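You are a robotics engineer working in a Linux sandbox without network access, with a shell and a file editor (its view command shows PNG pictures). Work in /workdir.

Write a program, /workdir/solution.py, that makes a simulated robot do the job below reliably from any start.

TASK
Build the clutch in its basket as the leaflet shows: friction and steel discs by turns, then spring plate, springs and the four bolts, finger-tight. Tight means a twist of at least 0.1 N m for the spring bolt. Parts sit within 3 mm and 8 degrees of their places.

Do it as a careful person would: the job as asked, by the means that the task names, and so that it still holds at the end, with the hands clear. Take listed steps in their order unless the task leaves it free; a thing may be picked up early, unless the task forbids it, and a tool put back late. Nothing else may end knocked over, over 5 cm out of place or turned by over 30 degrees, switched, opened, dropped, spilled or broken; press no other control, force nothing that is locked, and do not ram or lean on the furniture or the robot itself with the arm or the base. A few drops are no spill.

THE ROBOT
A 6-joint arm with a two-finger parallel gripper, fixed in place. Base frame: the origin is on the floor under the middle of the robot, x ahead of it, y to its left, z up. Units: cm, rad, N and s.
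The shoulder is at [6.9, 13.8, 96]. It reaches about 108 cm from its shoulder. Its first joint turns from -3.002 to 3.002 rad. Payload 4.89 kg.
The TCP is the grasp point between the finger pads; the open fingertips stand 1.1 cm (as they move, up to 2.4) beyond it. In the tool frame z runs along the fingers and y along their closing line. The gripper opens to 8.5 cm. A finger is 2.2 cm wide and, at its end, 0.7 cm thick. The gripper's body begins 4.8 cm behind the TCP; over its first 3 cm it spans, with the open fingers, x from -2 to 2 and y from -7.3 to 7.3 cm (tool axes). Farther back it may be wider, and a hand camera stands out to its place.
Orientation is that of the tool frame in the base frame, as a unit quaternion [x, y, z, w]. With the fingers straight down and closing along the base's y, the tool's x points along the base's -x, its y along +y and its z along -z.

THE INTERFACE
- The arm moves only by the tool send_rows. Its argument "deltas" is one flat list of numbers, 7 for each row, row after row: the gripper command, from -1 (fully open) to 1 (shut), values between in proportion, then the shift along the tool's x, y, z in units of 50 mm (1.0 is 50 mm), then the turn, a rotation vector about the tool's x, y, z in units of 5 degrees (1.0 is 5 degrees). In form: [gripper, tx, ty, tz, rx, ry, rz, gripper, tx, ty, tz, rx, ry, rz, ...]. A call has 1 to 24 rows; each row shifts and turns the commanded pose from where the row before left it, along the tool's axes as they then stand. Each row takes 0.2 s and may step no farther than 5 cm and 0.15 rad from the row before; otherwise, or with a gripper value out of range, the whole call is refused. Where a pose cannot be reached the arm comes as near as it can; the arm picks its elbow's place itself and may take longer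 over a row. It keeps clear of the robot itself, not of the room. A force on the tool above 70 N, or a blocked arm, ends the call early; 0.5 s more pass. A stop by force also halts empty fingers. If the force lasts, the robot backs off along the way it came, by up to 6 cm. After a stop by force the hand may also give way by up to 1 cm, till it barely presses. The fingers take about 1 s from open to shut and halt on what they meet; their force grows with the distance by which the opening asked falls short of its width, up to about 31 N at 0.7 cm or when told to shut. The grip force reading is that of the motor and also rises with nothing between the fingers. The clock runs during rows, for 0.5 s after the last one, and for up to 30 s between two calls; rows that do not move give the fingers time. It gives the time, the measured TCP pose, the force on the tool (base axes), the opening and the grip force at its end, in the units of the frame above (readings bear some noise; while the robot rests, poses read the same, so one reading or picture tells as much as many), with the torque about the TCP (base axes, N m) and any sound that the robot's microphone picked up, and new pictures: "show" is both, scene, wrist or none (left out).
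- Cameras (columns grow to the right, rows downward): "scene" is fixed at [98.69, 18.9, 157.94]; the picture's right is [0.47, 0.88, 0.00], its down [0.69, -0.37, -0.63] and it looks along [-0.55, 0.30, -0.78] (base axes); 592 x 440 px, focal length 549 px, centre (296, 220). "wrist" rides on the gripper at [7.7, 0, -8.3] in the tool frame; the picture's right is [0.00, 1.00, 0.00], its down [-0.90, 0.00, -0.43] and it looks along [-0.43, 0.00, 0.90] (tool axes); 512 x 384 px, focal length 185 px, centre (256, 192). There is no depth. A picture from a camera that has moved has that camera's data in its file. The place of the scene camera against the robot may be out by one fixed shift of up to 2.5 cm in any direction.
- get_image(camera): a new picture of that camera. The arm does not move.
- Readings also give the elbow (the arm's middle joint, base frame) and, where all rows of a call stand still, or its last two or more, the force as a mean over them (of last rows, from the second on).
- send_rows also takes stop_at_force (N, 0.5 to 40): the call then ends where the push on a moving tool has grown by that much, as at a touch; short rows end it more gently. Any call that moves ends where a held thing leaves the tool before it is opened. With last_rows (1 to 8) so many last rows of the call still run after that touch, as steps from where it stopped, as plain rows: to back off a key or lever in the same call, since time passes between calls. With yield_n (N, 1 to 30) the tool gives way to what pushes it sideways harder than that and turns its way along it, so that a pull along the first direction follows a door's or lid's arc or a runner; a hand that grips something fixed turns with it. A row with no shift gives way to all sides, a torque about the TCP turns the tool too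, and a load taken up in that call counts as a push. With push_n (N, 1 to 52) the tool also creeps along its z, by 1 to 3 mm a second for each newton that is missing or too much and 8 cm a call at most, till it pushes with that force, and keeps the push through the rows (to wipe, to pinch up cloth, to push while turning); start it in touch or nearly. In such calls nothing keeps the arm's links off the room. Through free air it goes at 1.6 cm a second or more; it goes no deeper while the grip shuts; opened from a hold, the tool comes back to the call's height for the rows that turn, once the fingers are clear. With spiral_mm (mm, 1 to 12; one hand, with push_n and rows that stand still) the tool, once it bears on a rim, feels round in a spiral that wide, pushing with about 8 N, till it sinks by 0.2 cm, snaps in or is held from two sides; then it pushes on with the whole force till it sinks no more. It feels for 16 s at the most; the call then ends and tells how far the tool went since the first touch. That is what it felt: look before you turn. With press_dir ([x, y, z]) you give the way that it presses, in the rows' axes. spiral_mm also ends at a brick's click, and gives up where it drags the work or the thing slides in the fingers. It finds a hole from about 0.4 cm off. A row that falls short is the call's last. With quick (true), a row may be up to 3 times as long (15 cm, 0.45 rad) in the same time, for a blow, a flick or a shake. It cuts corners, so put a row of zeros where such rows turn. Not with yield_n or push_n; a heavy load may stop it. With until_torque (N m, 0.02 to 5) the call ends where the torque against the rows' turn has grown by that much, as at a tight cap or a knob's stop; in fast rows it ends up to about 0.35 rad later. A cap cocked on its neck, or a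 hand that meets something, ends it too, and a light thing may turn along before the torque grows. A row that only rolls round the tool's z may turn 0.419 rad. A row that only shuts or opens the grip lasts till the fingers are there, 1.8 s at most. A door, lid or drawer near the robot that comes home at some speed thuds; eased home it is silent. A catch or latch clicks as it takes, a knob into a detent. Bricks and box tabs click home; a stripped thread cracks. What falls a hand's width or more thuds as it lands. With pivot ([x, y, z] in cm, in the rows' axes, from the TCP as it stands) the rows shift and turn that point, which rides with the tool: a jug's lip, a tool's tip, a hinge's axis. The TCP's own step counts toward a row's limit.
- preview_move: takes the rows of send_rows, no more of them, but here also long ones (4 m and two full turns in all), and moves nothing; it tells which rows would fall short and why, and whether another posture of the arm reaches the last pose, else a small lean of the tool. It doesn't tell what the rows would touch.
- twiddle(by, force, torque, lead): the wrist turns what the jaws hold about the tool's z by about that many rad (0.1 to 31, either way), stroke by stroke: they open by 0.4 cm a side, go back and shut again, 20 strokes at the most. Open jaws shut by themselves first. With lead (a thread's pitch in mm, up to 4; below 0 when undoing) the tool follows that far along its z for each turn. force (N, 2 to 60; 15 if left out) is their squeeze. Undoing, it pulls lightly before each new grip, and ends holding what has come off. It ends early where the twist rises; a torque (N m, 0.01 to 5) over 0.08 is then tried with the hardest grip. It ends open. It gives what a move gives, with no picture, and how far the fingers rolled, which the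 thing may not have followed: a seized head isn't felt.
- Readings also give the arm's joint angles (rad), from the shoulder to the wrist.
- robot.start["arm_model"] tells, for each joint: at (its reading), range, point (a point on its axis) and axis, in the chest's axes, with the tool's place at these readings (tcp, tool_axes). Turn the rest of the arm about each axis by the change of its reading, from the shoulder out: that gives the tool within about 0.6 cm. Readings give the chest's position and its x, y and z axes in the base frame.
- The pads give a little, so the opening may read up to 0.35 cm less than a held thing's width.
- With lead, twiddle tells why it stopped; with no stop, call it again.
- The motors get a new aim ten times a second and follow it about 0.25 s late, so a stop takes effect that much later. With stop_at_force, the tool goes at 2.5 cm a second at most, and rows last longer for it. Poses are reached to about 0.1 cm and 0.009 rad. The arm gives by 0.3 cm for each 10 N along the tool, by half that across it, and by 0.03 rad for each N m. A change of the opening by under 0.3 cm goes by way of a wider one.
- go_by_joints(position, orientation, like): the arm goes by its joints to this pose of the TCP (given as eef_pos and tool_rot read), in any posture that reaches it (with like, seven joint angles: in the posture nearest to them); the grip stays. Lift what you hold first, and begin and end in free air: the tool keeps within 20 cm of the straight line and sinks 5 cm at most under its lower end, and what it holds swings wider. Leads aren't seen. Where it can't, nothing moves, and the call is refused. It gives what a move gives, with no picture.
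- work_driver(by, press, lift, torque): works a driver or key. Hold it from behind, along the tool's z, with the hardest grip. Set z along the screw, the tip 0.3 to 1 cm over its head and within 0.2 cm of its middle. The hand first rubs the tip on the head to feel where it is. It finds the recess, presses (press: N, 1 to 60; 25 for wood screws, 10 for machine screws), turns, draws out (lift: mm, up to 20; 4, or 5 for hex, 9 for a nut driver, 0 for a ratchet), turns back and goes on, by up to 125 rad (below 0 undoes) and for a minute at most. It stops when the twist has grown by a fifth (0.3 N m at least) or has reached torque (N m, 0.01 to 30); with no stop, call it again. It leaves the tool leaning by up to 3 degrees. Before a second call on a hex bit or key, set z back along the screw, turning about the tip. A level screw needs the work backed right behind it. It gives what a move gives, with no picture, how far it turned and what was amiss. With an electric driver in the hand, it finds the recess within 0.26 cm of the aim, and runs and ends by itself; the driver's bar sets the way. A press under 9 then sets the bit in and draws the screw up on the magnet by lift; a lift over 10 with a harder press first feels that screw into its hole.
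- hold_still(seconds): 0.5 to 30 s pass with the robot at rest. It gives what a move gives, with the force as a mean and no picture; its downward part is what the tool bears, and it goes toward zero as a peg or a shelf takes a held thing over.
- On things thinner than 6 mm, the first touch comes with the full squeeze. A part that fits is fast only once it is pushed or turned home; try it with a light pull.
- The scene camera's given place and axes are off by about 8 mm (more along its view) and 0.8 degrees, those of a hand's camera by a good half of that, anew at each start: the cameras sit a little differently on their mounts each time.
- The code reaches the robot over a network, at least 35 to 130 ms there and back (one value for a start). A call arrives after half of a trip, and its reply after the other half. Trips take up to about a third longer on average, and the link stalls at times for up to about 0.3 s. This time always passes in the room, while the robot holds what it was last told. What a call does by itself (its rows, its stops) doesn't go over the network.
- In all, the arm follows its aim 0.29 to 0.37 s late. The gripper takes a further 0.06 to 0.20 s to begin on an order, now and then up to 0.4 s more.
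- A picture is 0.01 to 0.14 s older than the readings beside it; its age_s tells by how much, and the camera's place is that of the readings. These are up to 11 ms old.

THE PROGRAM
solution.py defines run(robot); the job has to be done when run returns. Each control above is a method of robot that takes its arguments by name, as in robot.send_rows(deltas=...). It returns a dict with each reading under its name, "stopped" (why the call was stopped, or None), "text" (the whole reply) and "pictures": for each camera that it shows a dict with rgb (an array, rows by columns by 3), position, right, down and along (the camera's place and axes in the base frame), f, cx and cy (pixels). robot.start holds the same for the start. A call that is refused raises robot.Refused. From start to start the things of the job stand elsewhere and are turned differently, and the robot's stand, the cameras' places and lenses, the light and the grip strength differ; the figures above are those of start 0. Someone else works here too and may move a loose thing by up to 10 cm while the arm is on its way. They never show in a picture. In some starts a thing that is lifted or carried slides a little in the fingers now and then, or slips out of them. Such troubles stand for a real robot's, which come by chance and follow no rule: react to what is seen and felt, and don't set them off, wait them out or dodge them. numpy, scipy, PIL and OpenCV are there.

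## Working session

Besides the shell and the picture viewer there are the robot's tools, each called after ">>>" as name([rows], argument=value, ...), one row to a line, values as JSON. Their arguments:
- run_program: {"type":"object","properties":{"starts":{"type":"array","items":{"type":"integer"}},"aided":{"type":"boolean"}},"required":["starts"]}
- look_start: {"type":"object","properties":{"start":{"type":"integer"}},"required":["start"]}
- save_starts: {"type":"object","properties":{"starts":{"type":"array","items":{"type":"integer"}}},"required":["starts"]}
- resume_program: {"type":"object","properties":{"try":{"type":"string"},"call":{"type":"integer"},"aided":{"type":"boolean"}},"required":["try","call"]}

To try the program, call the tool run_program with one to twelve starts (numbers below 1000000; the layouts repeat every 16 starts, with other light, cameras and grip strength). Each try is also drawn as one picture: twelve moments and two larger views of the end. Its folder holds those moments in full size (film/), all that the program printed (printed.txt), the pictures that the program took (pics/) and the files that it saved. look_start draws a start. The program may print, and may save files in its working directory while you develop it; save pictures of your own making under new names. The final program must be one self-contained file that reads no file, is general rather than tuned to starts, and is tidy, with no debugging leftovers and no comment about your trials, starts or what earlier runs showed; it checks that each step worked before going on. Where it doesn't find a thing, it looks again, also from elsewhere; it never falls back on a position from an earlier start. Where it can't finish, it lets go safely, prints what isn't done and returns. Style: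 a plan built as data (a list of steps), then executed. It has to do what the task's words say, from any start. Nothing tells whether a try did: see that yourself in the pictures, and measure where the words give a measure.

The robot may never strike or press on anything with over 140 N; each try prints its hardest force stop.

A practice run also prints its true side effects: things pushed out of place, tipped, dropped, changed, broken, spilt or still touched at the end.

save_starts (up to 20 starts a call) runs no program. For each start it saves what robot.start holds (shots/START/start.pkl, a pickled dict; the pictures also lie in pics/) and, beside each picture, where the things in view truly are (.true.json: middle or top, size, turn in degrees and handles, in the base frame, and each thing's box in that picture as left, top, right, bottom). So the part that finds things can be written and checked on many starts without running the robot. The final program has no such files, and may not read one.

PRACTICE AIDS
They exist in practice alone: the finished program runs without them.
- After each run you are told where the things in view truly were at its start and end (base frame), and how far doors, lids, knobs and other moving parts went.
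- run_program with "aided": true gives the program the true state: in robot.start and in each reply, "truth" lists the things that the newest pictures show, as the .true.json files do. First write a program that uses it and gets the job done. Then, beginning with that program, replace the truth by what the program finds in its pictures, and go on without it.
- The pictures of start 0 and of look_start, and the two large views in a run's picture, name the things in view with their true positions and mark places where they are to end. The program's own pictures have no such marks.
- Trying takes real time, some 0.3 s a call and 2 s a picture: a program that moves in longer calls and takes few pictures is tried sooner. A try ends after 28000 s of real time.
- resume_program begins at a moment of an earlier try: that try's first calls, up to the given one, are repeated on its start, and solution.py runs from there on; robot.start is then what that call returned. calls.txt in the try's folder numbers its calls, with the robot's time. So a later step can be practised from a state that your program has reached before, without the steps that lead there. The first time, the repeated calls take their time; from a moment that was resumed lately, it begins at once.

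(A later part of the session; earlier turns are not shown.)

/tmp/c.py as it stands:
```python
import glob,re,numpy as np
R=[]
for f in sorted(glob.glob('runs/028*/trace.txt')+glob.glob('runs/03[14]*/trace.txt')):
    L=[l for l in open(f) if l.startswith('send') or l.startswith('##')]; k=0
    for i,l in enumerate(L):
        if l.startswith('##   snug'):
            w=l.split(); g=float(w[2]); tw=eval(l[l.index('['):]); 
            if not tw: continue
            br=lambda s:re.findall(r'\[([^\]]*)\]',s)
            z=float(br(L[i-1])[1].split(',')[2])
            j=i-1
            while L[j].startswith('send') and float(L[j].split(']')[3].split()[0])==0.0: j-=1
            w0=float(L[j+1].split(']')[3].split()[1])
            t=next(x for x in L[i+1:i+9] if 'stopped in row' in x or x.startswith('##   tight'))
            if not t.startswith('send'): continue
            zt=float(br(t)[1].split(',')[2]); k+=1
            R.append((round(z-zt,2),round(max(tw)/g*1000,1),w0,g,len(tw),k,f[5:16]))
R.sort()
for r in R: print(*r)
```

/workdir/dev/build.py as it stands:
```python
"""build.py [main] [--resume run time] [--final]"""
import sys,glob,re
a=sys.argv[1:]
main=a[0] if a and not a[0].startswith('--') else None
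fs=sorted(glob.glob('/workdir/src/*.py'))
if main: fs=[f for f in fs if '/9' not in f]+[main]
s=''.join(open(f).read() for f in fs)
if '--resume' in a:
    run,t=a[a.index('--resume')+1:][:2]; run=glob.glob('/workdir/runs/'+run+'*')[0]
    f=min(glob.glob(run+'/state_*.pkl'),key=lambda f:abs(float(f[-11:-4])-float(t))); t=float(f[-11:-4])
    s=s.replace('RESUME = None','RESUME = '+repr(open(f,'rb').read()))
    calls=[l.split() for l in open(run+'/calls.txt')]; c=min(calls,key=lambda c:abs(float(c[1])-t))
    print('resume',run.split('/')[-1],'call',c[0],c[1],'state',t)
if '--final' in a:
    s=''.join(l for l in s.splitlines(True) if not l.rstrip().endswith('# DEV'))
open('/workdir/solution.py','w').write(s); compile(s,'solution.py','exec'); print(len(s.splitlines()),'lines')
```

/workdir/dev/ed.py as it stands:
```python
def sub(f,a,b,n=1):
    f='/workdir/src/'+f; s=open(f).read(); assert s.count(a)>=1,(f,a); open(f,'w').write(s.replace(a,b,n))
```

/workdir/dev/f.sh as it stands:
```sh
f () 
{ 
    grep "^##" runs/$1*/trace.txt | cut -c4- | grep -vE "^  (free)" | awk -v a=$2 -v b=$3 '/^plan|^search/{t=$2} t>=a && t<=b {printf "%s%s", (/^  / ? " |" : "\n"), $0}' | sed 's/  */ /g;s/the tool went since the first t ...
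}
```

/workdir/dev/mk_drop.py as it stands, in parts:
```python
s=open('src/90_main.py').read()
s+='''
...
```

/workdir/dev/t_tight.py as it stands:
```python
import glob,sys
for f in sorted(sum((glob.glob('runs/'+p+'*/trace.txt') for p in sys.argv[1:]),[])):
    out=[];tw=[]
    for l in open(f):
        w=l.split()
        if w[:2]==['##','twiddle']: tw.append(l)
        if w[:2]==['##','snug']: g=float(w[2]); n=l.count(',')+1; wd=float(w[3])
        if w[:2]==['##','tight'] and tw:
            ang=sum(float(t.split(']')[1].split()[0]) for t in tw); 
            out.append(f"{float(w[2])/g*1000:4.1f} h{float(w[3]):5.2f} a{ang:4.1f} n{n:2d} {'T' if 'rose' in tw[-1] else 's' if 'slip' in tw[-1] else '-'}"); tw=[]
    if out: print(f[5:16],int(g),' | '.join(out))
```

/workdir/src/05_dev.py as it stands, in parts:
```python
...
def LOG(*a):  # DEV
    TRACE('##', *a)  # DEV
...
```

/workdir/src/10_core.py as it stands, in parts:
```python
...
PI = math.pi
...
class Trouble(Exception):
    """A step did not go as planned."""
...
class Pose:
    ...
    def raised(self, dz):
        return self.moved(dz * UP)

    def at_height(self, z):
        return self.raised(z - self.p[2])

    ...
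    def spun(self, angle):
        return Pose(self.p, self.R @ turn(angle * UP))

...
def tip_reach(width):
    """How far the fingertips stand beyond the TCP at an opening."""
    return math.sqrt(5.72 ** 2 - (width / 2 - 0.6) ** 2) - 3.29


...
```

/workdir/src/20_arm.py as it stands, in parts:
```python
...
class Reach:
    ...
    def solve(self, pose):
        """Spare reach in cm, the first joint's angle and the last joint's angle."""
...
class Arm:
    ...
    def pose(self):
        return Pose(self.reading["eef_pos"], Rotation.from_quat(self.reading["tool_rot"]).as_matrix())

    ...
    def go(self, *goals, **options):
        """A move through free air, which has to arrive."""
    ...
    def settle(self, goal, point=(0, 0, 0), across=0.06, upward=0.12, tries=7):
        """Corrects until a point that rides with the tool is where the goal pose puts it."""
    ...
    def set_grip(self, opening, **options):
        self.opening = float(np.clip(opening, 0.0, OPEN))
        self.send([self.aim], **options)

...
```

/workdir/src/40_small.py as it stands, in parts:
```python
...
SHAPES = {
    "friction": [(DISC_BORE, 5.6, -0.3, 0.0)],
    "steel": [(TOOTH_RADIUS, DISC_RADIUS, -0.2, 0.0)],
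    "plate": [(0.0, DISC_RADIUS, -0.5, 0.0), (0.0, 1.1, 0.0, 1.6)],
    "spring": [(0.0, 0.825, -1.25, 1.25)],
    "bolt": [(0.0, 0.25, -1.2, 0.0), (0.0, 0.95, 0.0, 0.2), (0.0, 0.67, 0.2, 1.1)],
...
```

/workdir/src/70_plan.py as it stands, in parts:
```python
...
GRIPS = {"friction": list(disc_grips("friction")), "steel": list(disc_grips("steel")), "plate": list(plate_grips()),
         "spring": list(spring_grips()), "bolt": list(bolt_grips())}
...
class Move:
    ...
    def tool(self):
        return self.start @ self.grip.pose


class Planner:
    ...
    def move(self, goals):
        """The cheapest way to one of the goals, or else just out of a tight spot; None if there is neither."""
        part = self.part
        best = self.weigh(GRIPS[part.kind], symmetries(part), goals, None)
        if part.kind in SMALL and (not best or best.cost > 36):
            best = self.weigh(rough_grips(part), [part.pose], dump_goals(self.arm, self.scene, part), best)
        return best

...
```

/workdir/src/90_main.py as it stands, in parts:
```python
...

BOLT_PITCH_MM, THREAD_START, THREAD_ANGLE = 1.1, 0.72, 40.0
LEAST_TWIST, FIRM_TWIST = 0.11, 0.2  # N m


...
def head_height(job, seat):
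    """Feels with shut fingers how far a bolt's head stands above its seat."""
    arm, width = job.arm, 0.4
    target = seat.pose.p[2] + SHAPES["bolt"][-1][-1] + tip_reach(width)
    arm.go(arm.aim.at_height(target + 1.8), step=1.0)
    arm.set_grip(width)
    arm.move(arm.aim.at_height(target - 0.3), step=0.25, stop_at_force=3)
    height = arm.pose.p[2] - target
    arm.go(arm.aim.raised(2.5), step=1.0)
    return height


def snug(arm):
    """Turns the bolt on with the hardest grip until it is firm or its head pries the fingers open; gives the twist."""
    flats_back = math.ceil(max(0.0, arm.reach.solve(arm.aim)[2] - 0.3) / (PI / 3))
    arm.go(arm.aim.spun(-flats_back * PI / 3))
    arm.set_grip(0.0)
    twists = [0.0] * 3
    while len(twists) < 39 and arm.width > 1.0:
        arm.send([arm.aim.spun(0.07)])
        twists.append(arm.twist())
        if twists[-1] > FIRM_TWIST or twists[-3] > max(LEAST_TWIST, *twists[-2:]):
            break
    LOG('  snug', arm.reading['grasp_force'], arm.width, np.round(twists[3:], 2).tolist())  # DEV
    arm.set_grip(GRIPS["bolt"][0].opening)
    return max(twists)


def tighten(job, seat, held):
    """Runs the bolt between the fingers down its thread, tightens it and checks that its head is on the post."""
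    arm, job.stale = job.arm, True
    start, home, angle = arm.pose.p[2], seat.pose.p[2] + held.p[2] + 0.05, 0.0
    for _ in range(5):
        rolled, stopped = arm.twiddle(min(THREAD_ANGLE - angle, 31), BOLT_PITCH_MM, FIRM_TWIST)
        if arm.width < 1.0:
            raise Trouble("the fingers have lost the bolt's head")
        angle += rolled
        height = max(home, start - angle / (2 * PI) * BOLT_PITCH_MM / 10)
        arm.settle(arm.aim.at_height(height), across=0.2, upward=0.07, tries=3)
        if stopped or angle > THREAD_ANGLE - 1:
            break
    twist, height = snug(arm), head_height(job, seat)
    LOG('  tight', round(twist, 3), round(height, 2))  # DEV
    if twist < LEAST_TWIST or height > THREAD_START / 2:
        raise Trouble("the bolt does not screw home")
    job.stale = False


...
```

```bash
cd /workdir && cat > /tmp/e6.py <<'EOF'
exec(open('dev/ed.py').read())
sub('90_main.py','''BOLT_PITCH_MM, THREAD_START, THREAD_ANGLE = 1.1, 0.72, 40.0
''','''BOLT_PITCH_MM, THREAD_START, THREAD_ANGLE = 1.1, 0.72, 40.0
HEAD_TOP, HEAD_GRIP = 1.1, 0.27  # heights on a bolt: its top, and the fingertips in the firmest grip
''')
sub('90_main.py','''    target = seat.pose.p[2] + SHAPES["bolt"][-1][-1] + tip_reach(width)''','''    target = seat.pose.p[2] + HEAD_TOP + tip_reach(width)''')
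sub('90_main.py','''def snug(arm):
    """Turns the bolt on with the hardest grip until it is firm or its head pries the fingers open; gives the twist."""
    flats_back = math.ceil(max(0.0, arm.reach.solve(arm.aim)[2] - 0.3) / (PI / 3))
    arm.go(arm.aim.spun(-flats_back * PI / 3))
    arm.set_grip(0.0)
''','''def snug(arm, tool):
    """Turns the bolt on with the hardest grip until it is firm or its head pries the fingers open; gives the twist."""
    flats_back = math.ceil(max(0.0, arm.reach.solve(tool)[2] - 0.3) / (PI / 3))
    tool, arm.opening = tool.spun(-flats_back * PI / 3), GRIPS["bolt"][0].opening
    arm.go(tool.raised(1.8), step=0.7, rest=3)
    arm.move(tool, step=0.3, stop_at_force=3)
    arm.settle(tool, across=0.12, upward=0.04, tries=4)
    arm.set_grip(0.0)
''')
sub('90_main.py','''    twist, height = snug(arm), head_height(job, seat)
    LOG('  tight', round(twist, 3), round(height, 2))  # DEV
    if twist < LEAST_TWIST or height > THREAD_START / 2:
        raise Trouble("the bolt does not screw home")
''','''    tool, height = arm.pose, head_height(job, seat)
    if abs(height) > THREAD_START / 2:
        raise Trouble("the bolt does not screw home")
    twist = snug(arm, tool.at_height(seat.pose.p[2] + height + HEAD_GRIP + tip_reach(GRIPS["bolt"][0].width)))
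    LOG('  tight', round(twist, 3), round(height, 2))  # DEV
    if twist < LEAST_TWIST:
        raise Trouble("the bolt does not come tight")
''')
EOF
python3 /tmp/e6.py && ls runs/034_start85/state_* | tail -9; grep "^## plan" runs/034_start85/trace.txt | tail -12 | cut -c1-80
```

```text
runs/034_start85/state_00597.3.pkl
runs/034_start85/state_00798.3.pkl
runs/034_start85/state_00821.7.pkl
runs/034_start85/state_01010.0.pkl
runs/034_start85/state_01044.0.pkl
runs/034_start85/state_01254.7.pkl
runs/034_start85/state_01326.4.pkl
runs/034_start85/state_01381.1.pkl
runs/034_start85/state_01409.7.pkl
## plan 560.8 bolt [ -1.5 -20.3   1.9] basket 0.1 w 1.33 lean 0 0 tilt 0 []
## plan 569.4 bolt [ -1.5 -20.3   1.9] basket 0.2 w 1.33 lean 0 0 tilt 0 []
## plan 798.3 bolt [ -5.7 -24.4   1.2] basket 0.0 w 1.33 lean 0 0 tilt 0 []
## plan 806.9 bolt [ -5.7 -24.4   1.2] basket 0.0 w 1.33 lean 0 0 tilt 0 []
## plan 1010.0 bolt [  0.6 -25.6   1.2] basket 0.0 w 1.33 lean 0 0 tilt 0 []
## plan 1018.8 bolt [  0.6 -25.6   1.2] basket 0.0 w 1.33 lean 0 0 tilt 0 []
## plan 1254.7 bolt [  8.7 -23.6   1. ] rest 22.5 w 1.9 lean 50 6 tilt 54 []
## plan 1281.6 bolt [  8.7 -23.6   1. ] rest 22.5 w 1.9 lean 50 6 tilt 54 []
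## plan 1326.4 bolt [ 26.7 -17.8   1.4] hole 15.1 w 1.9 lean 0 60 tilt 0 []
## plan 1346.2 bolt [ 26.5 -17.8   1.4] hole 15.1 w 1.9 lean 0 60 tilt 0 []
## plan 1381.1 bolt [  7.2 -16.3   1.9] basket 0.2 w 1.33 lean 0 0 tilt 0 []
## plan 1392.3 bolt [  7.2 -16.3   1.9] basket 0.1 w 1.33 lean 0 0 tilt 0 []
```

```bash
cd /workdir && cat > /tmp/e7.py <<'EOF'
exec(open('dev/ed.py').read())
sub('90_main.py','''arm.move(arm.aim.at_height(target - 0.3), step=0.25, stop_at_force=3)''','''arm.move(arm.aim.at_height(target - 0.6), step=0.25, stop_at_force=3)''')
EOF
python3 /tmp/e7.py && python3 dev/build.py --resume 034_start85 1010
```

```text
resume 034_start85 call 328 1010.0 state 1010.0
2146 lines
```

>>> resume_program(try="034_start85", call=328)

```text
start 85: the program ran to its end; ended at 1272 s after 118 calls; force stops 0; side effects: none; picture: runs/035_start85/film.png
truly, at the start (base frame, cm): friction disc middle [23.8, 58.9, 75.5], turned -1.0 degrees; toothed steel disc middle [62.6, 58.2, 75.5], turned 7.0 degrees; friction disc middle [9.4, 59.1, 75.5], turned 21.0 degrees; toothed steel disc middle [76.9, 57.9, 75.5], turned 20.0 degrees; friction disc middle [24.0, 73.3, 75.5], turned 43.0 degrees; toothed steel disc middle [62.8, 72.7, 75.5], turned 29.0 degrees; friction disc middle [9.6, 73.5, 75.5], turned 65.0 degrees; spring plate middle [64.3, 63.1, 76.6], turned 17.0 degrees; clutch spring middle [26.9, 58.5, 76.6], turned -130.0 degrees; clutch spring middle [40.5, 60.4, 77.1], turned 7.0 degrees; clutch spring middle [47.4, 63.8, 77.1], turned -38.0 degrees; clutch spring middle [51.5, 60.6, 77.1], turned -39.0 degrees; spring bolt middle [37.3, 48.6, 75.1], turned -146.0 degrees; spring bolt middle [41.5, 52.7, 75.8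], turned -44.0 degrees; spring bolt middle [43.6, 47.4, 75.1], turned -23.0 degrees; spring bolt middle [51.7, 49.3, 75.0], turned 140.0 degrees
truly, at the end (base frame, cm): friction disc middle [43.1, 73.0, 79.0], turned -60.0 degrees; spring plate middle [43.0, 73.0, 80.2], turned 0.0 degrees; clutch spring middle [26.7, 58.5, 76.6], turned -133.0 degrees; clutch spring middle [40.5, 60.4, 77.1], turned 7.0 degrees; clutch spring middle [44.8, 74.9, 80.9], turned -102.0 degrees; clutch spring middle [51.5, 60.6, 77.1], turned -39.0 degrees; spring bolt middle [44.8, 71.2, 82.2], turned -150.0 degrees; spring bolt middle [41.2, 71.2, 82.1], turned -30.0 degrees; spring bolt middle [38.9, 73.2, 80.7], turned 131.0 degrees; spring bolt middle [51.7, 49.3, 75.0], turned 140.0 degrees; clutch leaflet middle [29.7, 94.8, 87.3], turned 0.0 degrees; bolt holder middle [43.1, 58.3, 75.4], turned 7.0 degrees; disc board middle [69.8, 65.2, 74.7], turned -1.0 degrees; disc board middle [16.7, 66.2, 74.7], turned -1.0 degrees
bolt 3: the arm was stopped: fell short
bolt 3: the bolt is not where it was
The clutch is built.
```

```bash
cd /workdir && . dev/f.sh; f 035_start85 0 3000 700; head -3 runs/035_start85/trace.txt | cut -c1-200; python3 /tmp/c.py >/dev/null; grep "send\|twiddle\|snug\|tight\|settled" runs/035_start85/trace.txt | tac | sed -n '/tight/,/twiddle/p' | head -32 | tac | cut -c1-130
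```

```text
plan 751.5 bolt [ 0.6 -25.6 1.2] basket 0.0 w 1.33
trouble: the arm was stopped: fell short
plan 757.3 bolt [ 0.6 -25.6 1.2] basket 0.0 w 1.33 | refit bolt [0. 0. 0.01] tilt 0 0.0 share 0.02 0.2
trouble: the bolt is not where it was | looks 0.0 97
search 804.2 {'friction': 0, 'steel': 0, 'plate': 0, 'spring': 0, 'bolt': 2} []
plan 804.2 bolt [ -1.5 -20.3 1.9] basket 0.1 w 1.33 | refit bolt [-0.01 -0.05 -0.01] tilt 0 0.0 share 0.62 0.88
plan 823.4 bolt [ -1.5 -20.3 1.9] basket 0.2 w 1.33 | took [-0. 0.05 0. ] 1.21 | in hand [0.27 0. 0. ] [0. 0. 0.] 0.61 1.21 | lowered 0.56 [-0.1, 0.6, 1.1] | press {} [] | lowered 0.55 [0.1, -1.1, 6.3] | press {'sp': 3} [': [0.18, -0.22, -0.6]'] | lowered -0.09 [0.2, 0.0, 0.8] | tw 909.9 [41.14, 71.14, 85.4] 19.024 7 | tw 973.2 [41.13, 71.15, 84.99] 15.708 6 | tw 1002.3 [41.12, 71.17, 84.87] 5.271 3 | snug 24.3 1.36 [0.14, 0.1, 0.1] | tight 0.135 -0.03 | looks 1.0 97
plan 1041.6 bolt [ -5.7 -24.4 1.2] basket 0.0 w 1.33 | refit bolt [-0.04 0.02 0. ] tilt 0 0.0 share 0.83 1.01
plan 1050.1 bolt [ -5.7 -24.4 1.2] basket 0.0 w 1.33 | took [-0. 0.07 0.03] 1.19 | in hand [ 0.04 -0. 0. ] [-0. -0. 0.] 0.77 1.19 | lowered -0.03 [0.1, -0.4, -0.1] | tw 1128.3 [44.87, 71.14, 85.54] 19.024 7 | tw 1190.1 [44.88, 71.16, 85.27] 15.708 6 | tw 1229.3 [44.87, 71.14, 85.14] 5.009 4 TQ | snug 24.7 1.32 [0.15, 0.12, 0.12] | tight 0.153 0.07 | looks 1.0 97
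## plan 751.5 bolt [  0.6 -25.6   1.2] basket 0.0 w 1.33 lean 0 0 tilt 0 []
send 753.5 [34.6  53.33 82.52] [48.68, 80.72, 85.73] [1.1, 0.5, 0.5] 2.13 2.16  
## trouble: the arm was stopped: fell short
send 1004.7 [41.12 71.17 87.54] [41.14, 71.15, 87.54] [0.3, 0.0, 0.0] 1.87 1.87  
send 1005.8 [41.12 71.17 87.54] [41.13, 71.15, 87.55] [-0.8, -1.1, 0.2] 0.4 0.39  
send 1008.5 [41.12 71.17 85.14] [41.23, 71.15, 85.71] [0.3, -0.6, 0.5] 0.4 0.39 stopped in row 10: the force on the tool changed b
send 1009.8 [41.23 71.15 88.21] [41.1, 71.19, 88.11] [0.8, 0.0, 0.2] 0.4 0.39  
send 1014.1 [41.11 71.16 86.69] [41.06, 71.16, 86.68] [0.5, -0.5, -0.8] 2.13 2.19  
send 1016.0 [41.11 71.16 84.89] [41.14, 71.12, 84.77] [0.0, -0.4, -0.4] 2.13 2.19  
send 1017.2 [41.09 71.19 84.98] [41.09, 71.25, 84.87] [0.0, -0.1, 0.2] 2.13 2.19  
settled 1 [ 0.02  -0.09   0.024]
send 1018.5 [41.09 71.19 84.98] [41.13, 71.21, 84.97] [3.2, -0.5, 1.1] 0.0 1.34  
send 1019.5 [41.09 71.19 84.98] [41.15, 71.24, 84.98] [3.4, -0.6, 0.2] 0.0 1.34  
send 1026.0 [41.09 71.19 84.98] [41.14, 71.21, 84.98] [4.2, 1.3, 1.4] 0.0 1.36  
send 1032.5 [41.09 71.19 84.98] [41.12, 71.17, 84.98] [2.8, 0.8, 0.4] 0.0 1.36  
##   snug 24.3 1.36 [0.14, 0.1, 0.1]
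send 1039.7 [41.09 71.19 84.98] [41.13, 71.17, 84.97] [0.7, -0.1, -0.1] 2.13 2.14  
##   tight 0.135 -0.03
##   twiddle 1229.3 [44.87, 71.14, 85.14] 5.009 4 the twist at the wrist rose to the torque asked for None
settled 0 [ 0.     0.    -0.063]
send 1230.6 [44.87 71.14 87.54] [44.87, 71.14, 87.6] [0.5, 0.7, -0.8] 1.93 1.93  
send 1231.7 [44.87 71.14 87.54] [44.87, 71.14, 87.59] [0.1, 0.1, 0.3] 0.4 0.43  
send 1234.2 [44.87 71.14 85.14] [44.82, 71.27, 85.81] [-0.3, 1.2, 1.0] 0.4 0.43 stopped in row 9: the force on the tool changed by
send 1235.5 [44.82 71.27 88.31] [44.81, 71.15, 88.28] [0.5, -0.5, -0.2] 0.4 0.43  
send 1239.9 [44.87 71.14 86.79] [44.86, 71.06, 86.87] [0.0, 0.1, 0.2] 2.13 2.17  
send 1241.8 [44.87 71.14 84.99] [44.92, 70.94, 85.02] [0.2, -0.4, -0.3] 2.13 2.17  
send 1242.9 [44.83 71.28 84.98] [44.86, 71.05, 85.03] [-0.8, -0.7, 0.3] 2.13 2.17  
settled 1 [ 0.01   0.09  -0.036]
send 1244.3 [44.83 71.28 84.98] [44.87, 71.05, 85.03] [0.5, 0.1, -0.6] 0.0 1.25  
send 1245.2 [44.83 71.28 84.98] [44.87, 71.05, 85.03] [0.2, -0.2, 0.2] 0.0 1.28  
send 1251.7 [44.83 71.28 84.98] [44.87, 71.09, 85.03] [0.7, -0.9, 0.0] 0.0 1.32  
send 1258.1 [44.83 71.28 84.98] [44.86, 71.09, 85.03] [0.2, -0.6, 0.3] 0.0 1.32  
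##   snug 24.7 1.32 [0.15, 0.12, 0.12]
send 1265.2 [44.83 71.28 84.98] [44.86, 71.09, 85.03] [-0.6, 0.7, 0.9] 2.13 2.13  
##   tight 0.153 0.07
```

```bash
cd /workdir && sed -i 's/HEAD_TOP, HEAD_GRIP = 1.1, 0.27/HEAD_TOP, HEAD_GRIP = 1.1, 0.24/' src/90_main.py && python3 dev/build.py
```

```text
2146 lines
```

>>> run_program(starts=[88,89,90,91,92,93,94,95])

```text
start 88: the program ran to its end; ended at 1936 s after 703 calls; force stops 0; side effects: none; picture: runs/036_start88/film.png
truly, at the start (base frame, cm): friction disc middle [19.5, 48.3, 75.5], turned -2.0 degrees; toothed steel disc middle [58.1, 48.6, 75.5], turned 8.0 degrees; friction disc middle [5.1, 48.7, 75.5], turned 20.0 degrees; toothed steel disc middle [72.5, 48.7, 75.5], turned 22.0 degrees; friction disc middle [19.9, 62.7, 75.5], turned 42.0 degrees; toothed steel disc middle [57.9, 63.0, 75.5], turned 36.0 degrees; friction disc middle [5.5, 63.1, 75.5], turned 64.0 degrees; spring plate middle [75.1, 65.3, 76.4], turned -91.0 degrees; clutch spring middle [24.6, 53.3, 75.8], turned 24.0 degrees; clutch spring middle [33.3, 56.8, 77.2], turned -145.0 degrees; clutch spring middle [40.3, 53.9, 74.8], turned 179.0 degrees; clutch spring middle [51.6, 56.2, 75.8], turned -96.0 degrees; spring bolt middle [32.7, 41.8, 75.8], turned -1.0 degrees; spring bolt middle [37.3, 41.7, 75.8], turned -1.0 degrees; spring bolt middle [41.9, 41.6, 75.8], turned -1.0 degrees; spring bolt middle [46.5, 41.5, 75.8], turned -1.0 degrees
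truly, at the end (base frame, cm): friction disc middle [38.1, 63.0, 79.0], turned -60.0 degrees; friction disc middle [38.0, 63.0, 78.5], turned -120.0 degrees; spring plate middle [38.1, 63.0, 80.2], turned -90.0 degrees; clutch spring middle [36.2, 61.1, 80.9], turned -24.0 degrees; clutch spring middle [39.8, 64.8, 80.9], turned -146.0 degrees; clutch spring middle [39.8, 61.0, 80.9], turned -155.0 degrees; clutch spring middle [36.3, 64.8, 80.9], turned -46.0 degrees; spring bolt middle [36.2, 61.1, 82.1], turned -44.0 degrees; spring bolt middle [39.9, 64.8, 82.2], turned -27.0 degrees; spring bolt middle [36.2, 64.8, 82.2], turned 4.0 degrees; spring bolt middle [39.9, 61.1, 82.2], turned 3.0 degrees; clutch leaflet middle [35.8, 86.0, 87.3], turned -11.0 degrees; bolt holder middle [40.0, 44.3, 75.4], turned -1.0 degrees; disc board middle [65.2, 55.9, 74.7], turned 1.0 degrees; disc board middle [12.5, 55.7, 74.7], turned -2.0 degrees
bolt 3: the bolt does not come tight
The clutch is built.

start 89: the program ran to its end; ended at 1417 s after 390 calls; force stops 0; side effects: none; picture: runs/036_start89/film.png
truly, at the start (base frame, cm): friction disc middle [17.4, 54.9, 75.5], turned -1.0 degrees; toothed steel disc middle [58.1, 53.6, 75.5], turned 10.0 degrees; friction disc middle [3.0, 55.2, 75.5], turned 21.0 degrees; toothed steel disc middle [72.5, 54.4, 75.5], turned 24.0 degrees; friction disc middle [17.7, 69.3, 75.5], turned 43.0 degrees; toothed steel disc middle [56.7, 67.8, 75.5], turned 42.0 degrees; friction disc middle [3.3, 69.6, 75.5], turned 65.0 degrees; spring plate middle [62.8, 68.3, 76.5], turned -81.0 degrees; clutch spring middle [32.1, 56.4, 75.2], turned -33.0 degrees; clutch spring middle [35.7, 52.9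, 77.1], turned 0.0 degrees; clutch spring middle [40.8, 58.8, 75.2], turned -8.0 degrees; clutch spring middle [52.1, 59.1, 75.8], turned -71.0 degrees; spring bolt middle [33.5, 43.5, 75.1], turned -46.0 degrees; spring bolt middle [35.7, 47.9, 75.8], turned 0.0 degrees; spring bolt middle [40.3, 47.9, 75.8], turned 0.0 degrees; spring bolt middle [46.4, 43.5, 75.1], turned 29.0 degrees
truly, at the end (base frame, cm): friction disc middle [38.0, 68.1, 79.0], turned -60.0 degrees; friction disc middle [38.1, 68.0, 78.5], turned -120.0 degrees; spring plate middle [38.0, 68.0, 80.2], turned -90.0 degrees; clutch spring middle [36.2, 69.9, 80.9], turned -4.0 degrees; clutch spring middle [36.2, 66.2, 80.9], turned -44.0 degrees; clutch spring middle [39.9, 69.8, 80.9], turned -49.0 degrees; clutch spring middle [39.9, 66.1, 80.9], turned -30.0 degrees; spring bolt middle [36.2, 69.8, 82.2], turned -52.0 degrees; spring bolt middle [39.8, 69.8, 82.2], turned -7.0 degrees; spring bolt middle [39.8, 66.2, 82.2], turned 6.0 degrees; spring bolt middle [36.2, 66.2, 82.1], turned 30.0 degrees; clutch leaflet middle [44.1, 91.7, 87.3], turned 9.0 degrees; bolt holder middle [37.8, 50.5, 75.4], turned 0.0 degrees; disc board middle [64.9, 61.2, 74.7], turned 3.0 degrees; disc board middle [10.3, 62.2, 74.7], turned -1.0 degrees
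The clutch is built.

start 90: the program ran to its end; ended at 1491 s after 427 calls; force stops 0; side effects: none; picture: runs/036_start90/film.png
truly, at the start (base frame, cm): friction disc middle [24.1, 54.2, 75.5], turned 0.0 degrees; toothed steel disc middle [62.6, 60.7, 75.5], turned 6.0 degrees; friction disc middle [9.7, 54.2, 75.5], turned 22.0 degrees; toothed steel disc middle [77.0, 60.3, 75.5], turned 20.0 degrees; friction disc middle [24.1, 68.6, 75.5], turned 44.0 degrees; toothed steel disc middle [63.0, 75.1, 75.5], turned 34.0 degrees; friction disc middle [9.7, 68.6, 75.5], turned 66.0 degrees; spring plate middle [71.1, 75.7, 76.6], turned 78.0 degrees; clutch spring middle [27.4, 54.1, 76.8], turned 21.0 degrees; clutch spring middle [39.4, 63.2, 75.2], turned -151.0 degrees; clutch spring middle [48.0, 64.3, 75.2], turned 87.0 degrees; clutch spring middle [53.9, 60.3, 74.8], turned 87.0 degrees; spring bolt middle [36.6, 46.6, 75.1], turned -14.0 degrees; spring bolt middle [40.7, 52.9, 75.8], turned 0.0 degrees; spring bolt middle [44.7, 48.0, 75.1], turned 164.0 degrees; spring bolt middle [56.3, 50.1, 75.1], turned -76.0 degrees
truly, at the end (base frame, cm): friction disc middle [43.1, 73.0, 79.0], turned -60.0 degrees; spring plate middle [43.0, 73.0, 80.2], turned 89.0 degrees; clutch spring middle [41.1, 71.1, 80.9], turned -72.0 degrees; clutch spring middle [41.1, 74.8, 80.9], turned -101.0 degrees; clutch spring middle [44.9, 74.9, 80.9], turned 37.0 degrees; clutch spring middle [44.9, 71.2, 80.9], turned -154.0 degrees; spring bolt middle [44.9, 71.1, 82.2], turned -37.0 degrees; spring bolt middle [44.9, 74.8, 82.2], turned -1.0 degrees; spring bolt middle [41.2, 74.8, 82.2], turned 123.0 degrees; spring bolt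 middle [41.2, 71.1, 82.1], turned -91.0 degrees; clutch leaflet middle [32.2, 93.5, 87.3], turned 3.0 degrees; bolt holder middle [43.1, 55.4, 75.4], turned 0.0 degrees; disc board middle [70.0, 67.7, 74.7], turned -1.0 degrees; disc board middle [16.9, 61.4, 74.7], turned 0.0 degrees
The clutch is built.

start 91: the program ran to its end; ended at 1431 s after 404 calls; force stops 0; side effects: none; picture: runs/036_start91/film.png
truly, at the start (base frame, cm): friction disc middle [14.7, 56.5, 75.5], turned 3.0 degrees; toothed steel disc middle [51.8, 56.3, 75.5], turned 5.0 degrees; friction disc middle [0.4, 55.7, 75.5], turned 25.0 degrees; toothed steel disc middle [66.2, 55.7, 75.5], turned 18.0 degrees; friction disc middle [14.0, 70.8, 75.5], turned 47.0 degrees; toothed steel disc middle [52.4, 70.6, 75.5], turned 33.0 degrees; friction disc middle [-0.4, 70.1, 75.5], turned 69.0 degrees; spring plate middle [66.5, 64.9, 76.6], turned -137.0 degrees; clutch spring middle [27.0, 63.5, 75.2], turned -21.0 degrees; clutch spring middle [30.7, 57.9, 77.1], turned 0.0 degrees; clutch spring middle [33.6, 62.7, 75.2], turned -16.0 degrees; clutch spring middle [49.3, 57.0, 76.6], turned 29.0 degrees; spring bolt middle [26.1, 52.9, 75.8], turned 0.0 degrees; spring bolt middle [30.7, 52.9, 75.8], turned 0.0 degrees; spring bolt middle [35.3, 52.9, 75.8], turned 0.0 degrees; spring bolt middle [41.4, 46.7, 75.1], turned 139.0 degrees
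truly, at the end (base frame, cm): friction disc middle [33.1, 73.0, 79.0], turned -60.0 degrees; spring plate middle [33.0, 73.0, 80.2], turned -90.0 degrees; clutch spring middle [31.2, 74.7, 80.9], turned 25.0 degrees; clutch spring middle [31.2, 71.1, 80.9], turned -52.0 degrees; clutch spring middle [34.8, 74.8, 80.9], turned -65.0 degrees; clutch spring middle [34.8, 71.1, 80.9], turned 69.0 degrees; spring bolt middle [31.2, 71.1, 82.1], turned -77.0 degrees; spring bolt middle [34.9, 74.8, 82.2], turned -4.0 degrees; spring bolt middle [31.2, 74.8, 82.2], turned 6.0 degrees; spring bolt middle [34.9, 71.1, 82.2], turned 150.0 degrees; clutch leaflet middle [42.6, 96.2, 87.3], turned -9.0 degrees; bolt holder middle [33.1, 55.5, 75.4], turned 0.0 degrees; disc board middle [59.3, 63.2, 74.7], turned -2.0 degrees; disc board middle [7.2, 63.3, 74.7], turned 3.0 degrees
The clutch is built.

start 92: the program ran to its end; ended at 1926 s after 560 calls; force stops 0; side effects: none; picture: runs/036_start92/film.png
truly, at the start (base frame, cm): friction disc middle [23.8, 56.0, 75.5], turned 4.0 degrees; toothed steel disc middle [61.3, 57.8, 75.5], turned 7.0 degrees; friction disc middle [9.5, 55.0, 75.5], turned 26.0 degrees; toothed steel disc middle [75.7, 57.8, 75.5], turned 21.0 degrees; friction disc middle [22.9, 70.3, 75.5], turned 48.0 degrees; toothed steel disc middle [61.3, 72.2, 75.5], turned 35.0 degrees; friction disc middle [8.5, 69.4, 75.5], turned 70.0 degrees; spring plate middle [65.2, 75.8, 76.6], turned 62.0 degrees; clutch spring middle [29.6, 53.1, 75.8], turned -48.0 degrees; clutch spring middle [40.9, 62.9, 75.2], turned 85.0 degrees; clutch spring middle [45.3, 57.9, 77.1], turned 0.0 degrees; clutch spring middle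 [55.7, 54.8, 75.8], turned -156.0 degrees; spring bolt middle [43.8, 46.7, 75.1], turned 0.0 degrees; spring bolt middle [38.6, 48.5, 75.1], turned -83.0 degrees; spring bolt middle [49.3, 46.9, 75.1], turned -152.0 degrees; spring bolt middle [58.8, 47.6, 75.1], turned -87.0 degrees
truly, at the end (base frame, cm): friction disc middle [43.1, 73.0, 79.0], turned 180.0 degrees; friction disc middle [43.1, 73.0, 78.5], turned -60.0 degrees; spring plate middle [43.0, 73.0, 80.2], turned 90.0 degrees; clutch spring middle [44.9, 71.1, 80.9], turned -6.0 degrees; clutch spring middle [44.9, 74.9, 80.9], turned 44.0 degrees; clutch spring middle [41.3, 74.9, 80.9], turned 36.0 degrees; clutch spring middle [41.2, 71.2, 80.9], turned 160.0 degrees; spring bolt middle [44.9, 74.8, 82.2], turned 0.0 degrees; spring bolt middle [44.9, 71.1, 82.2], turned 39.0 degrees; spring bolt middle [41.2, 74.8, 82.2], turned -149.0 degrees; spring bolt middle [41.2, 71.1, 82.1], turned -90.0 degrees; bolt holder middle [43.1, 55.5, 75.4], turned 0.0 degrees; clutch leaflet middle [39.5, 97.8, 87.3], turned -2.0 degrees; disc board middle [68.5, 65.0, 74.7], turned 0.0 degrees; disc board middle [16.2, 62.7, 74.7], turned 4.0 degrees
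bolt 1: the fingers have lost the bolt's head
bolt 4: the bolt is not where it was
The clutch is built.

start 93: the program ran to its end; ended at 1707 s after 604 calls; force stops 0; side effects: none; picture: runs/036_start93/film.png
truly, at the start (base frame, cm): friction disc middle [19.2, 56.7, 75.5], turned 2.0 degrees; toothed steel disc middle [56.1, 59.2, 75.5], turned 7.0 degrees; friction disc middle [4.8, 56.2, 75.5], turned 24.0 degrees; toothed steel disc middle [70.5, 59.1, 75.5], turned 21.0 degrees; friction disc middle [18.6, 71.1, 75.5], turned 46.0 degrees; toothed steel disc middle [56.2, 73.6, 75.5], turned 35.0 degrees; friction disc middle [4.2, 70.6, 75.5], turned 68.0 degrees; spring plate middle [68.4, 79.6, 76.4], turned -95.0 degrees; clutch spring middle [28.8, 62.7, 75.2], turned -114.0 degrees; clutch spring middle [35.7, 57.9, 77.1], turned 0.0 degrees; clutch spring middle [37.4, 63.7, 75.2], turned -22.0 degrees; clutch spring middle [50.5, 64.7, 75.8], turned 68.0 degrees; spring bolt middle [29.7, 48.5, 75.1], turned -5.0 degrees; spring bolt middle [35.7, 52.9, 75.8], turned 0.0 degrees; spring bolt middle [40.3, 52.9, 75.8], turned 0.0 degrees; spring bolt middle [49.4, 48.2, 75.1], turned 172.0 degrees
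truly, at the end (base frame, cm): friction disc middle [38.1, 73.0, 79.0], turned -60.0 degrees; friction disc middle [38.1, 73.0, 77.5], turned 120.0 degrees; spring plate middle [38.0, 73.0, 80.2], turned -91.0 degrees; clutch spring middle [36.3, 74.9, 80.9], turned -65.0 degrees; clutch spring middle [39.8, 71.1, 80.9], turned 57.0 degrees; clutch spring middle [39.9, 74.8, 80.9], turned -62.0 degrees; clutch spring middle [36.2, 71.2, 80.9], turned 5.0 degrees; spring bolt middle [36.2, 71.1, 82.1], turned -40.0 degrees; spring bolt middle [39.9, 74.8, 82.2], turned -4.0 degrees; spring bolt middle [36.2, 74.8, 82.2], turned -22.0 degrees; spring bolt middle [39.9, 71.1, 82.2], turned 175.0 degrees; clutch leaflet middle [38.3, 95.9, 87.3], turned -6.0 degrees; bolt holder middle [38.0, 55.5, 75.4], turned 0.0 degrees; disc board middle [63.4, 66.3, 74.7], turned 0.0 degrees; disc board middle [11.7, 63.6, 74.7], turned 2.0 degrees
bolt 3: the bolt does not come tight
The clutch is built.

start 94: the program ran to its end; ended at 1626 s after 506 calls; force stops 0; side effects: none; picture: runs/036_start94/film.png
truly, at the start (base frame, cm): friction disc middle [12.7, 52.8, 75.5], turned -3.0 degrees; toothed steel disc middle [52.3, 55.6, 75.5], turned 7.0 degrees; friction disc middle [-1.7, 53.4, 75.5], turned 19.0 degrees; toothed steel disc middle [66.7, 55.6, 75.5], turned 21.0 degrees; friction disc middle [13.3, 67.1, 75.5], turned 41.0 degrees; toothed steel disc middle [52.3, 70.0, 75.5], turned 35.0 degrees; friction disc middle [-1.1, 67.8, 75.5], turned 63.0 degrees; spring plate middle [59.9, 67.8, 76.6], turned -26.0 degrees; clutch spring middle [23.3, 58.0, 74.8], turned -107.0 degrees; clutch spring middle [29.7, 55.1, 77.1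], turned 6.0 degrees; clutch spring middle [37.6, 57.0, 75.2], turned 2.0 degrees; clutch spring middle [43.6, 51.6, 74.8], turned 92.0 degrees; spring bolt middle [26.1, 47.9, 75.8], turned 0.0 degrees; spring bolt middle [24.6, 41.4, 75.1], turned 140.0 degrees; spring bolt middle [32.4, 42.9, 75.1], turned 90.0 degrees; spring bolt middle [46.9, 44.2, 75.1], turned -37.0 degrees
truly, at the end (base frame, cm): friction disc middle [33.0, 68.0, 79.0], turned -60.0 degrees; spring plate middle [33.1, 68.0, 80.2], turned 0.0 degrees; clutch spring middle [31.1, 66.2, 80.9], turned -174.0 degrees; clutch spring middle [31.3, 69.8, 80.9], turned 46.0 degrees; clutch spring middle [34.9, 69.9, 80.9], turned -43.0 degrees; clutch spring middle [34.8, 66.1, 80.9], turned 169.0 degrees; spring bolt middle [34.8, 69.8, 82.2], turned -2.0 degrees; spring bolt middle [34.8, 66.2, 82.2], turned 151.0 degrees; spring bolt middle [31.2, 69.8, 82.2], turned 90.0 degrees; spring bolt middle [31.2, 66.2, 82.1], turned -67.0 degrees; clutch leaflet middle [37.4, 91.8, 87.3], turned 5.0 degrees; bolt holder middle [33.0, 50.5, 75.4], turned 0.0 degrees; disc board middle [59.5, 62.8, 74.7], turned 0.0 degrees; disc board middle [5.8, 60.3, 74.7], turned -3.0 degrees
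The clutch is built.

start 95: the program ran to its end; ended at 1440 s after 404 calls; force stops 0; side effects: none; picture: runs/036_start95/film.png
truly, at the start (base frame, cm): friction disc middle [22.7, 49.1, 75.5], turned 1.0 degrees; toothed steel disc middle [62.6, 47.2, 75.5], turned 8.0 degrees; friction disc middle [8.3, 48.8, 75.5], turned 23.0 degrees; toothed steel disc middle [77.0, 47.5, 75.5], turned 22.0 degrees; friction disc middle [22.4, 63.5, 75.5], turned 45.0 degrees; toothed steel disc middle [62.3, 61.6, 75.5], turned 36.0 degrees; friction disc middle [8.0, 63.2, 75.5], turned 67.0 degrees; spring plate middle [79.5, 58.7, 76.4], turned 149.0 degrees; clutch spring middle [38.6, 52.6, 74.8], turned 1.0 degrees; clutch spring middle [40.7, 47.9, 77.1], turned 0.0 degrees; clutch spring middle [47.5, 52.6, 75.2], turned -150.0 degrees; clutch spring middle [52.9, 53.2, 75.2], turned -153.0 degrees; spring bolt middle [36.1, 42.9, 75.8], turned 0.0 degrees; spring bolt middle [40.7, 42.9, 75.8], turned 0.0 degrees; spring bolt middle [34.9, 37.9, 75.1], turned -111.0 degrees; spring bolt middle [49.9, 42.9, 75.8], turned 0.0 degrees
truly, at the end (base frame, cm): friction disc middle [43.0, 63.0, 79.0], turned -60.0 degrees; spring plate middle [43.0, 63.0, 80.2], turned 180.0 degrees; clutch spring middle [44.9, 61.1, 80.9], turned 28.0 degrees; clutch spring middle [41.2, 61.1, 80.9], turned -53.0 degrees; clutch spring middle [44.8, 64.8, 80.9], turned 171.0 degrees; clutch spring middle [41.3, 64.8, 80.9], turned -105.0 degrees; spring bolt middle [41.2, 61.2, 82.1], turned -46.0 degrees; spring bolt middle [44.8, 64.8, 82.2], turned 5.0 degrees; spring bolt middle [44.8, 61.2, 82.2], turned -117.0 degrees; spring bolt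 middle [41.2, 64.8, 82.2], turned -19.0 degrees; clutch leaflet middle [53.0, 85.8, 87.3], turned 3.0 degrees; bolt holder middle [43.1, 45.5, 75.4], turned 0.0 degrees; disc board middle [69.7, 54.6, 74.7], turned 1.0 degrees; disc board middle [15.3, 56.2, 74.7], turned 1.0 degrees
The clutch is built.
```

```bash
cd /workdir && python3 dev/t_tight.py 036; for s in 88 93; do echo "== $s"; grep -hE "^## +(twiddle|snug|tight|trouble|stands)" runs/036_start$s/trace.txt | sed 's/the twist at the wrist rose to the torque asked for/TQ/; s/##   //; s/None//g' | awk '/tight/{n++} n>=2 && n<5' | cut -c1-300; done; . dev/f.sh; f 036_start92 700 1200 600 | head -20
```

```text
036_start88 22  7.0 h 0.15 a37.8 n 3 T |  7.1 h 0.16 a40.0 n 7 - |  4.6 h 0.04 a40.0 n36 - |  5.2 h 0.01 a33.3 n34 T |  7.7 h 0.17 a40.0 n 7 -
036_start89 32  7.7 h 0.07 a37.9 n 1 T |  7.2 h 0.08 a38.0 n 1 T |  8.1 h-0.01 a37.0 n 2 T |  6.8 h 0.10 a37.9 n 1 T
036_start90 37  7.7 h 0.13 a38.3 n 1 T |  6.2 h 0.12 a38.2 n 1 T |  7.2 h 0.01 a37.0 n 2 T |  6.7 h 0.15 a37.0 n 1 T
036_start91 42  7.7 h 0.11 a37.8 n 1 T |  6.5 h 0.09 a38.0 n 1 T |  4.2 h-0.03 a38.0 n 6 T |  7.9 h 0.11 a37.7 n 1 T
036_start92 27  7.9 h 0.07 a41.6 n 1 T |  4.4 h 0.06 a36.9 n 3 T |  6.8 h-0.06 a37.0 n 3 T |  6.5 h 0.04 a39.0 n15 T
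036_start93 22  7.3 h 0.08 a40.0 n 5 - |  7.0 h 0.09 a40.0 n14 - |  4.5 h-0.08 a38.0 n36 T |  5.3 h-0.06 a 6.3 n14 T |  7.1 h 0.09 a40.0 n 9 -
036_start94 33  7.5 h 0.13 a40.0 n 1 - |  6.4 h 0.14 a37.7 n 1 T |  4.2 h 0.01 a37.0 n17 T |  7.3 h 0.15 a40.0 n 2 -
036_start95 42  7.3 h 0.14 a37.9 n 1 T |  6.7 h 0.15 a37.0 n 1 T |  4.4 h 0.01 a38.2 n 6 T |  6.6 h 0.13 a38.2 n 1 T
== 88
tight 0.152 0.16
twiddle 1152.8 [36.15, 61.11, 85.14] 19.024 7  
twiddle 1214.0 [36.14, 61.11, 84.92] 15.708 6  
twiddle 1242.2 [36.12, 61.14, 84.85] 5.271 3  
snug 21.5 1.34 [0.07, 0.07, 0.06, 0.04, 0.02, 0.01, -0.02, -0.02, -0.02, -0.07, -0.05, 0.08, 0.1, 0.07, 0.09, 0.07, 0.06, 0.07, 0.06, 0.04, 0.01, 0.04, 0.03, 0.0, -0.02, -0.06, 0.04, 0.07, 0.09, 0.09, 0.1, 0.08, 0.06, 0.06, 0.07, 0.02]
tight 0.098 0.04
## trouble: the bolt does not come tight
stands 0.04
twiddle 1451.8 [36.13, 61.2, 84.87] 15.9 8  
twiddle 1518.4 [36.21, 61.12, 84.94] 11.659 6  
twiddle 1567.6 [36.24, 61.17, 84.87] 5.777 7 TQ 
snug 22.0 1.38 [0.1, 0.11, 0.08, 0.08, 0.07, 0.06, 0.06, 0.05, 0.04, 0.04, -0.01, -0.04, -0.07, 0.02, 0.11, 0.11, 0.1, 0.11, 0.07, 0.07, 0.07, 0.03, 0.02, 0.0, -0.04, -0.06, -0.04, -0.07, -0.04, 0.06, 0.11, 0.12, 0.11, 0.07]
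== 93
tight 0.16 0.09
twiddle 1089.8 [36.19, 71.12, 85.36] 18.85 7  
twiddle 1150.1 [36.24, 71.16, 85.23] 15.708 6  
twiddle 1185.4 [36.22, 71.17, 85.05] 3.473 4 TQ 
snug 22.7 1.36 [0.08, 0.09, 0.09, 0.07, 0.07, 0.06, 0.06, 0.06, 0.04, 0.04, -0.01, 0.0, -0.04, -0.02, -0.06, 0.07, 0.1, 0.08, 0.08, 0.07, 0.07, 0.07, 0.07, 0.06, 0.04, 0.0, -0.02, -0.01, -0.07, -0.03, -0.02, 0.07, 0.1, 0.09, 0.09, 0.07]
tight 0.103 -0.08
## trouble: the bolt does not come tight
stands -0.07
twiddle 1413.2 [36.25, 71.26, 85.02] 6.301 9 TQ 
snug 22.9 1.32 [0.06, 0.07, 0.07, 0.04, 0.07, 0.02, 0.0, 0.0, -0.05, -0.04, 0.07, 0.12, 0.12, 0.1]

plan 710.1 bolt [ 0.8 -26.2 1.2] basket 0.0 w 1.33 | took [-0.01 0.11 -0.02] 1.39 | in hand [0.06 0. 0. ] [-0. 0. 0.] 0.79 1.39 | lowered 0.36 [-1.1, -0.9, 0.0] | press {} [] | lowered -0.05 [-2.6, -2.8, 1.2] | tw 795.3 [44.87, 74.86, 85.36] 19.024 7 | tw 858.0 [44.89, 74.84, 85.2] 15.708 6 | tw 893.6 [44.87, 74.81, 85.05] 3.543 4 TQ | snug 27.5 1.28 [0.22] | tight 0.218 0.07 | looks 1.0 97
plan 916.7 bolt [ 6.3 -26.1 1.2] basket 0.0 w 1.33 | refit bolt [ 0.01 -0.02 0.01] tilt 0 0.0 share 0.88 1.07
plan 925.6 bolt [ 6.3 -26.1 1.2] basket 0.0 w 1.33 | took [-0.07 -0.1 -0.05] 1.2 | in hand [0.09 0. 0. ] [-0. 0. -0.] 0.69 1.2 | lowered 0.41 [-0.8, -0.8, 0.0] | press {} [] | lowered 0.37 [-1.8, -2.1, 6.1] | press {'sp': 3} [': [-0.11, -0.11, -0.4]'] | lowered -0.01 [-0.7, 0.5, 0.3] | tw 1011.8 [41.18, 74.79, 85.34] 19.024 7 | tw 1074.7 [41.2, 74.79, 85.16] 15.708 6 | tw 1112.2 [41.22, 74.84, 84.95] 2.182 4 TQ | snug 27.7 1.35 [0.12, 0.11, 0.05] | tight 0.122 0.06 | looks 1.0 97
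plan 1147.4 bolt [ 15.7 -25.4 1.2] basket 0.0 w 1.33 | refit bolt [ 0.02 -0. 0.01] tilt 0 0.0 share 0.88 1.08
plan 1156.3 bolt [ 15.7 -25.4 1.2] basket 0.0 w 1.33 | took [-0.02 0.04 -0. ] 1.19 | in hand [ 0.07 -0. 0. ] [-0. 0. -0.] 0.94 1.19 | lowered -0.13 [-0.2, -0.6, 0.7] | tw 1237.9 [41.16, 71.16, 85.3] 19.024 7 | tw 1300.3 [41.14, 71.1, 84.97] 15.708 6 | tw 1326.7 [41.21, 71.16, 85.06] 2.269 3 TQ | snug 27.8 1.35 [0.19, 0.17, 0.16] | tight 0.19 -0.06 | looks 1.0 97
```

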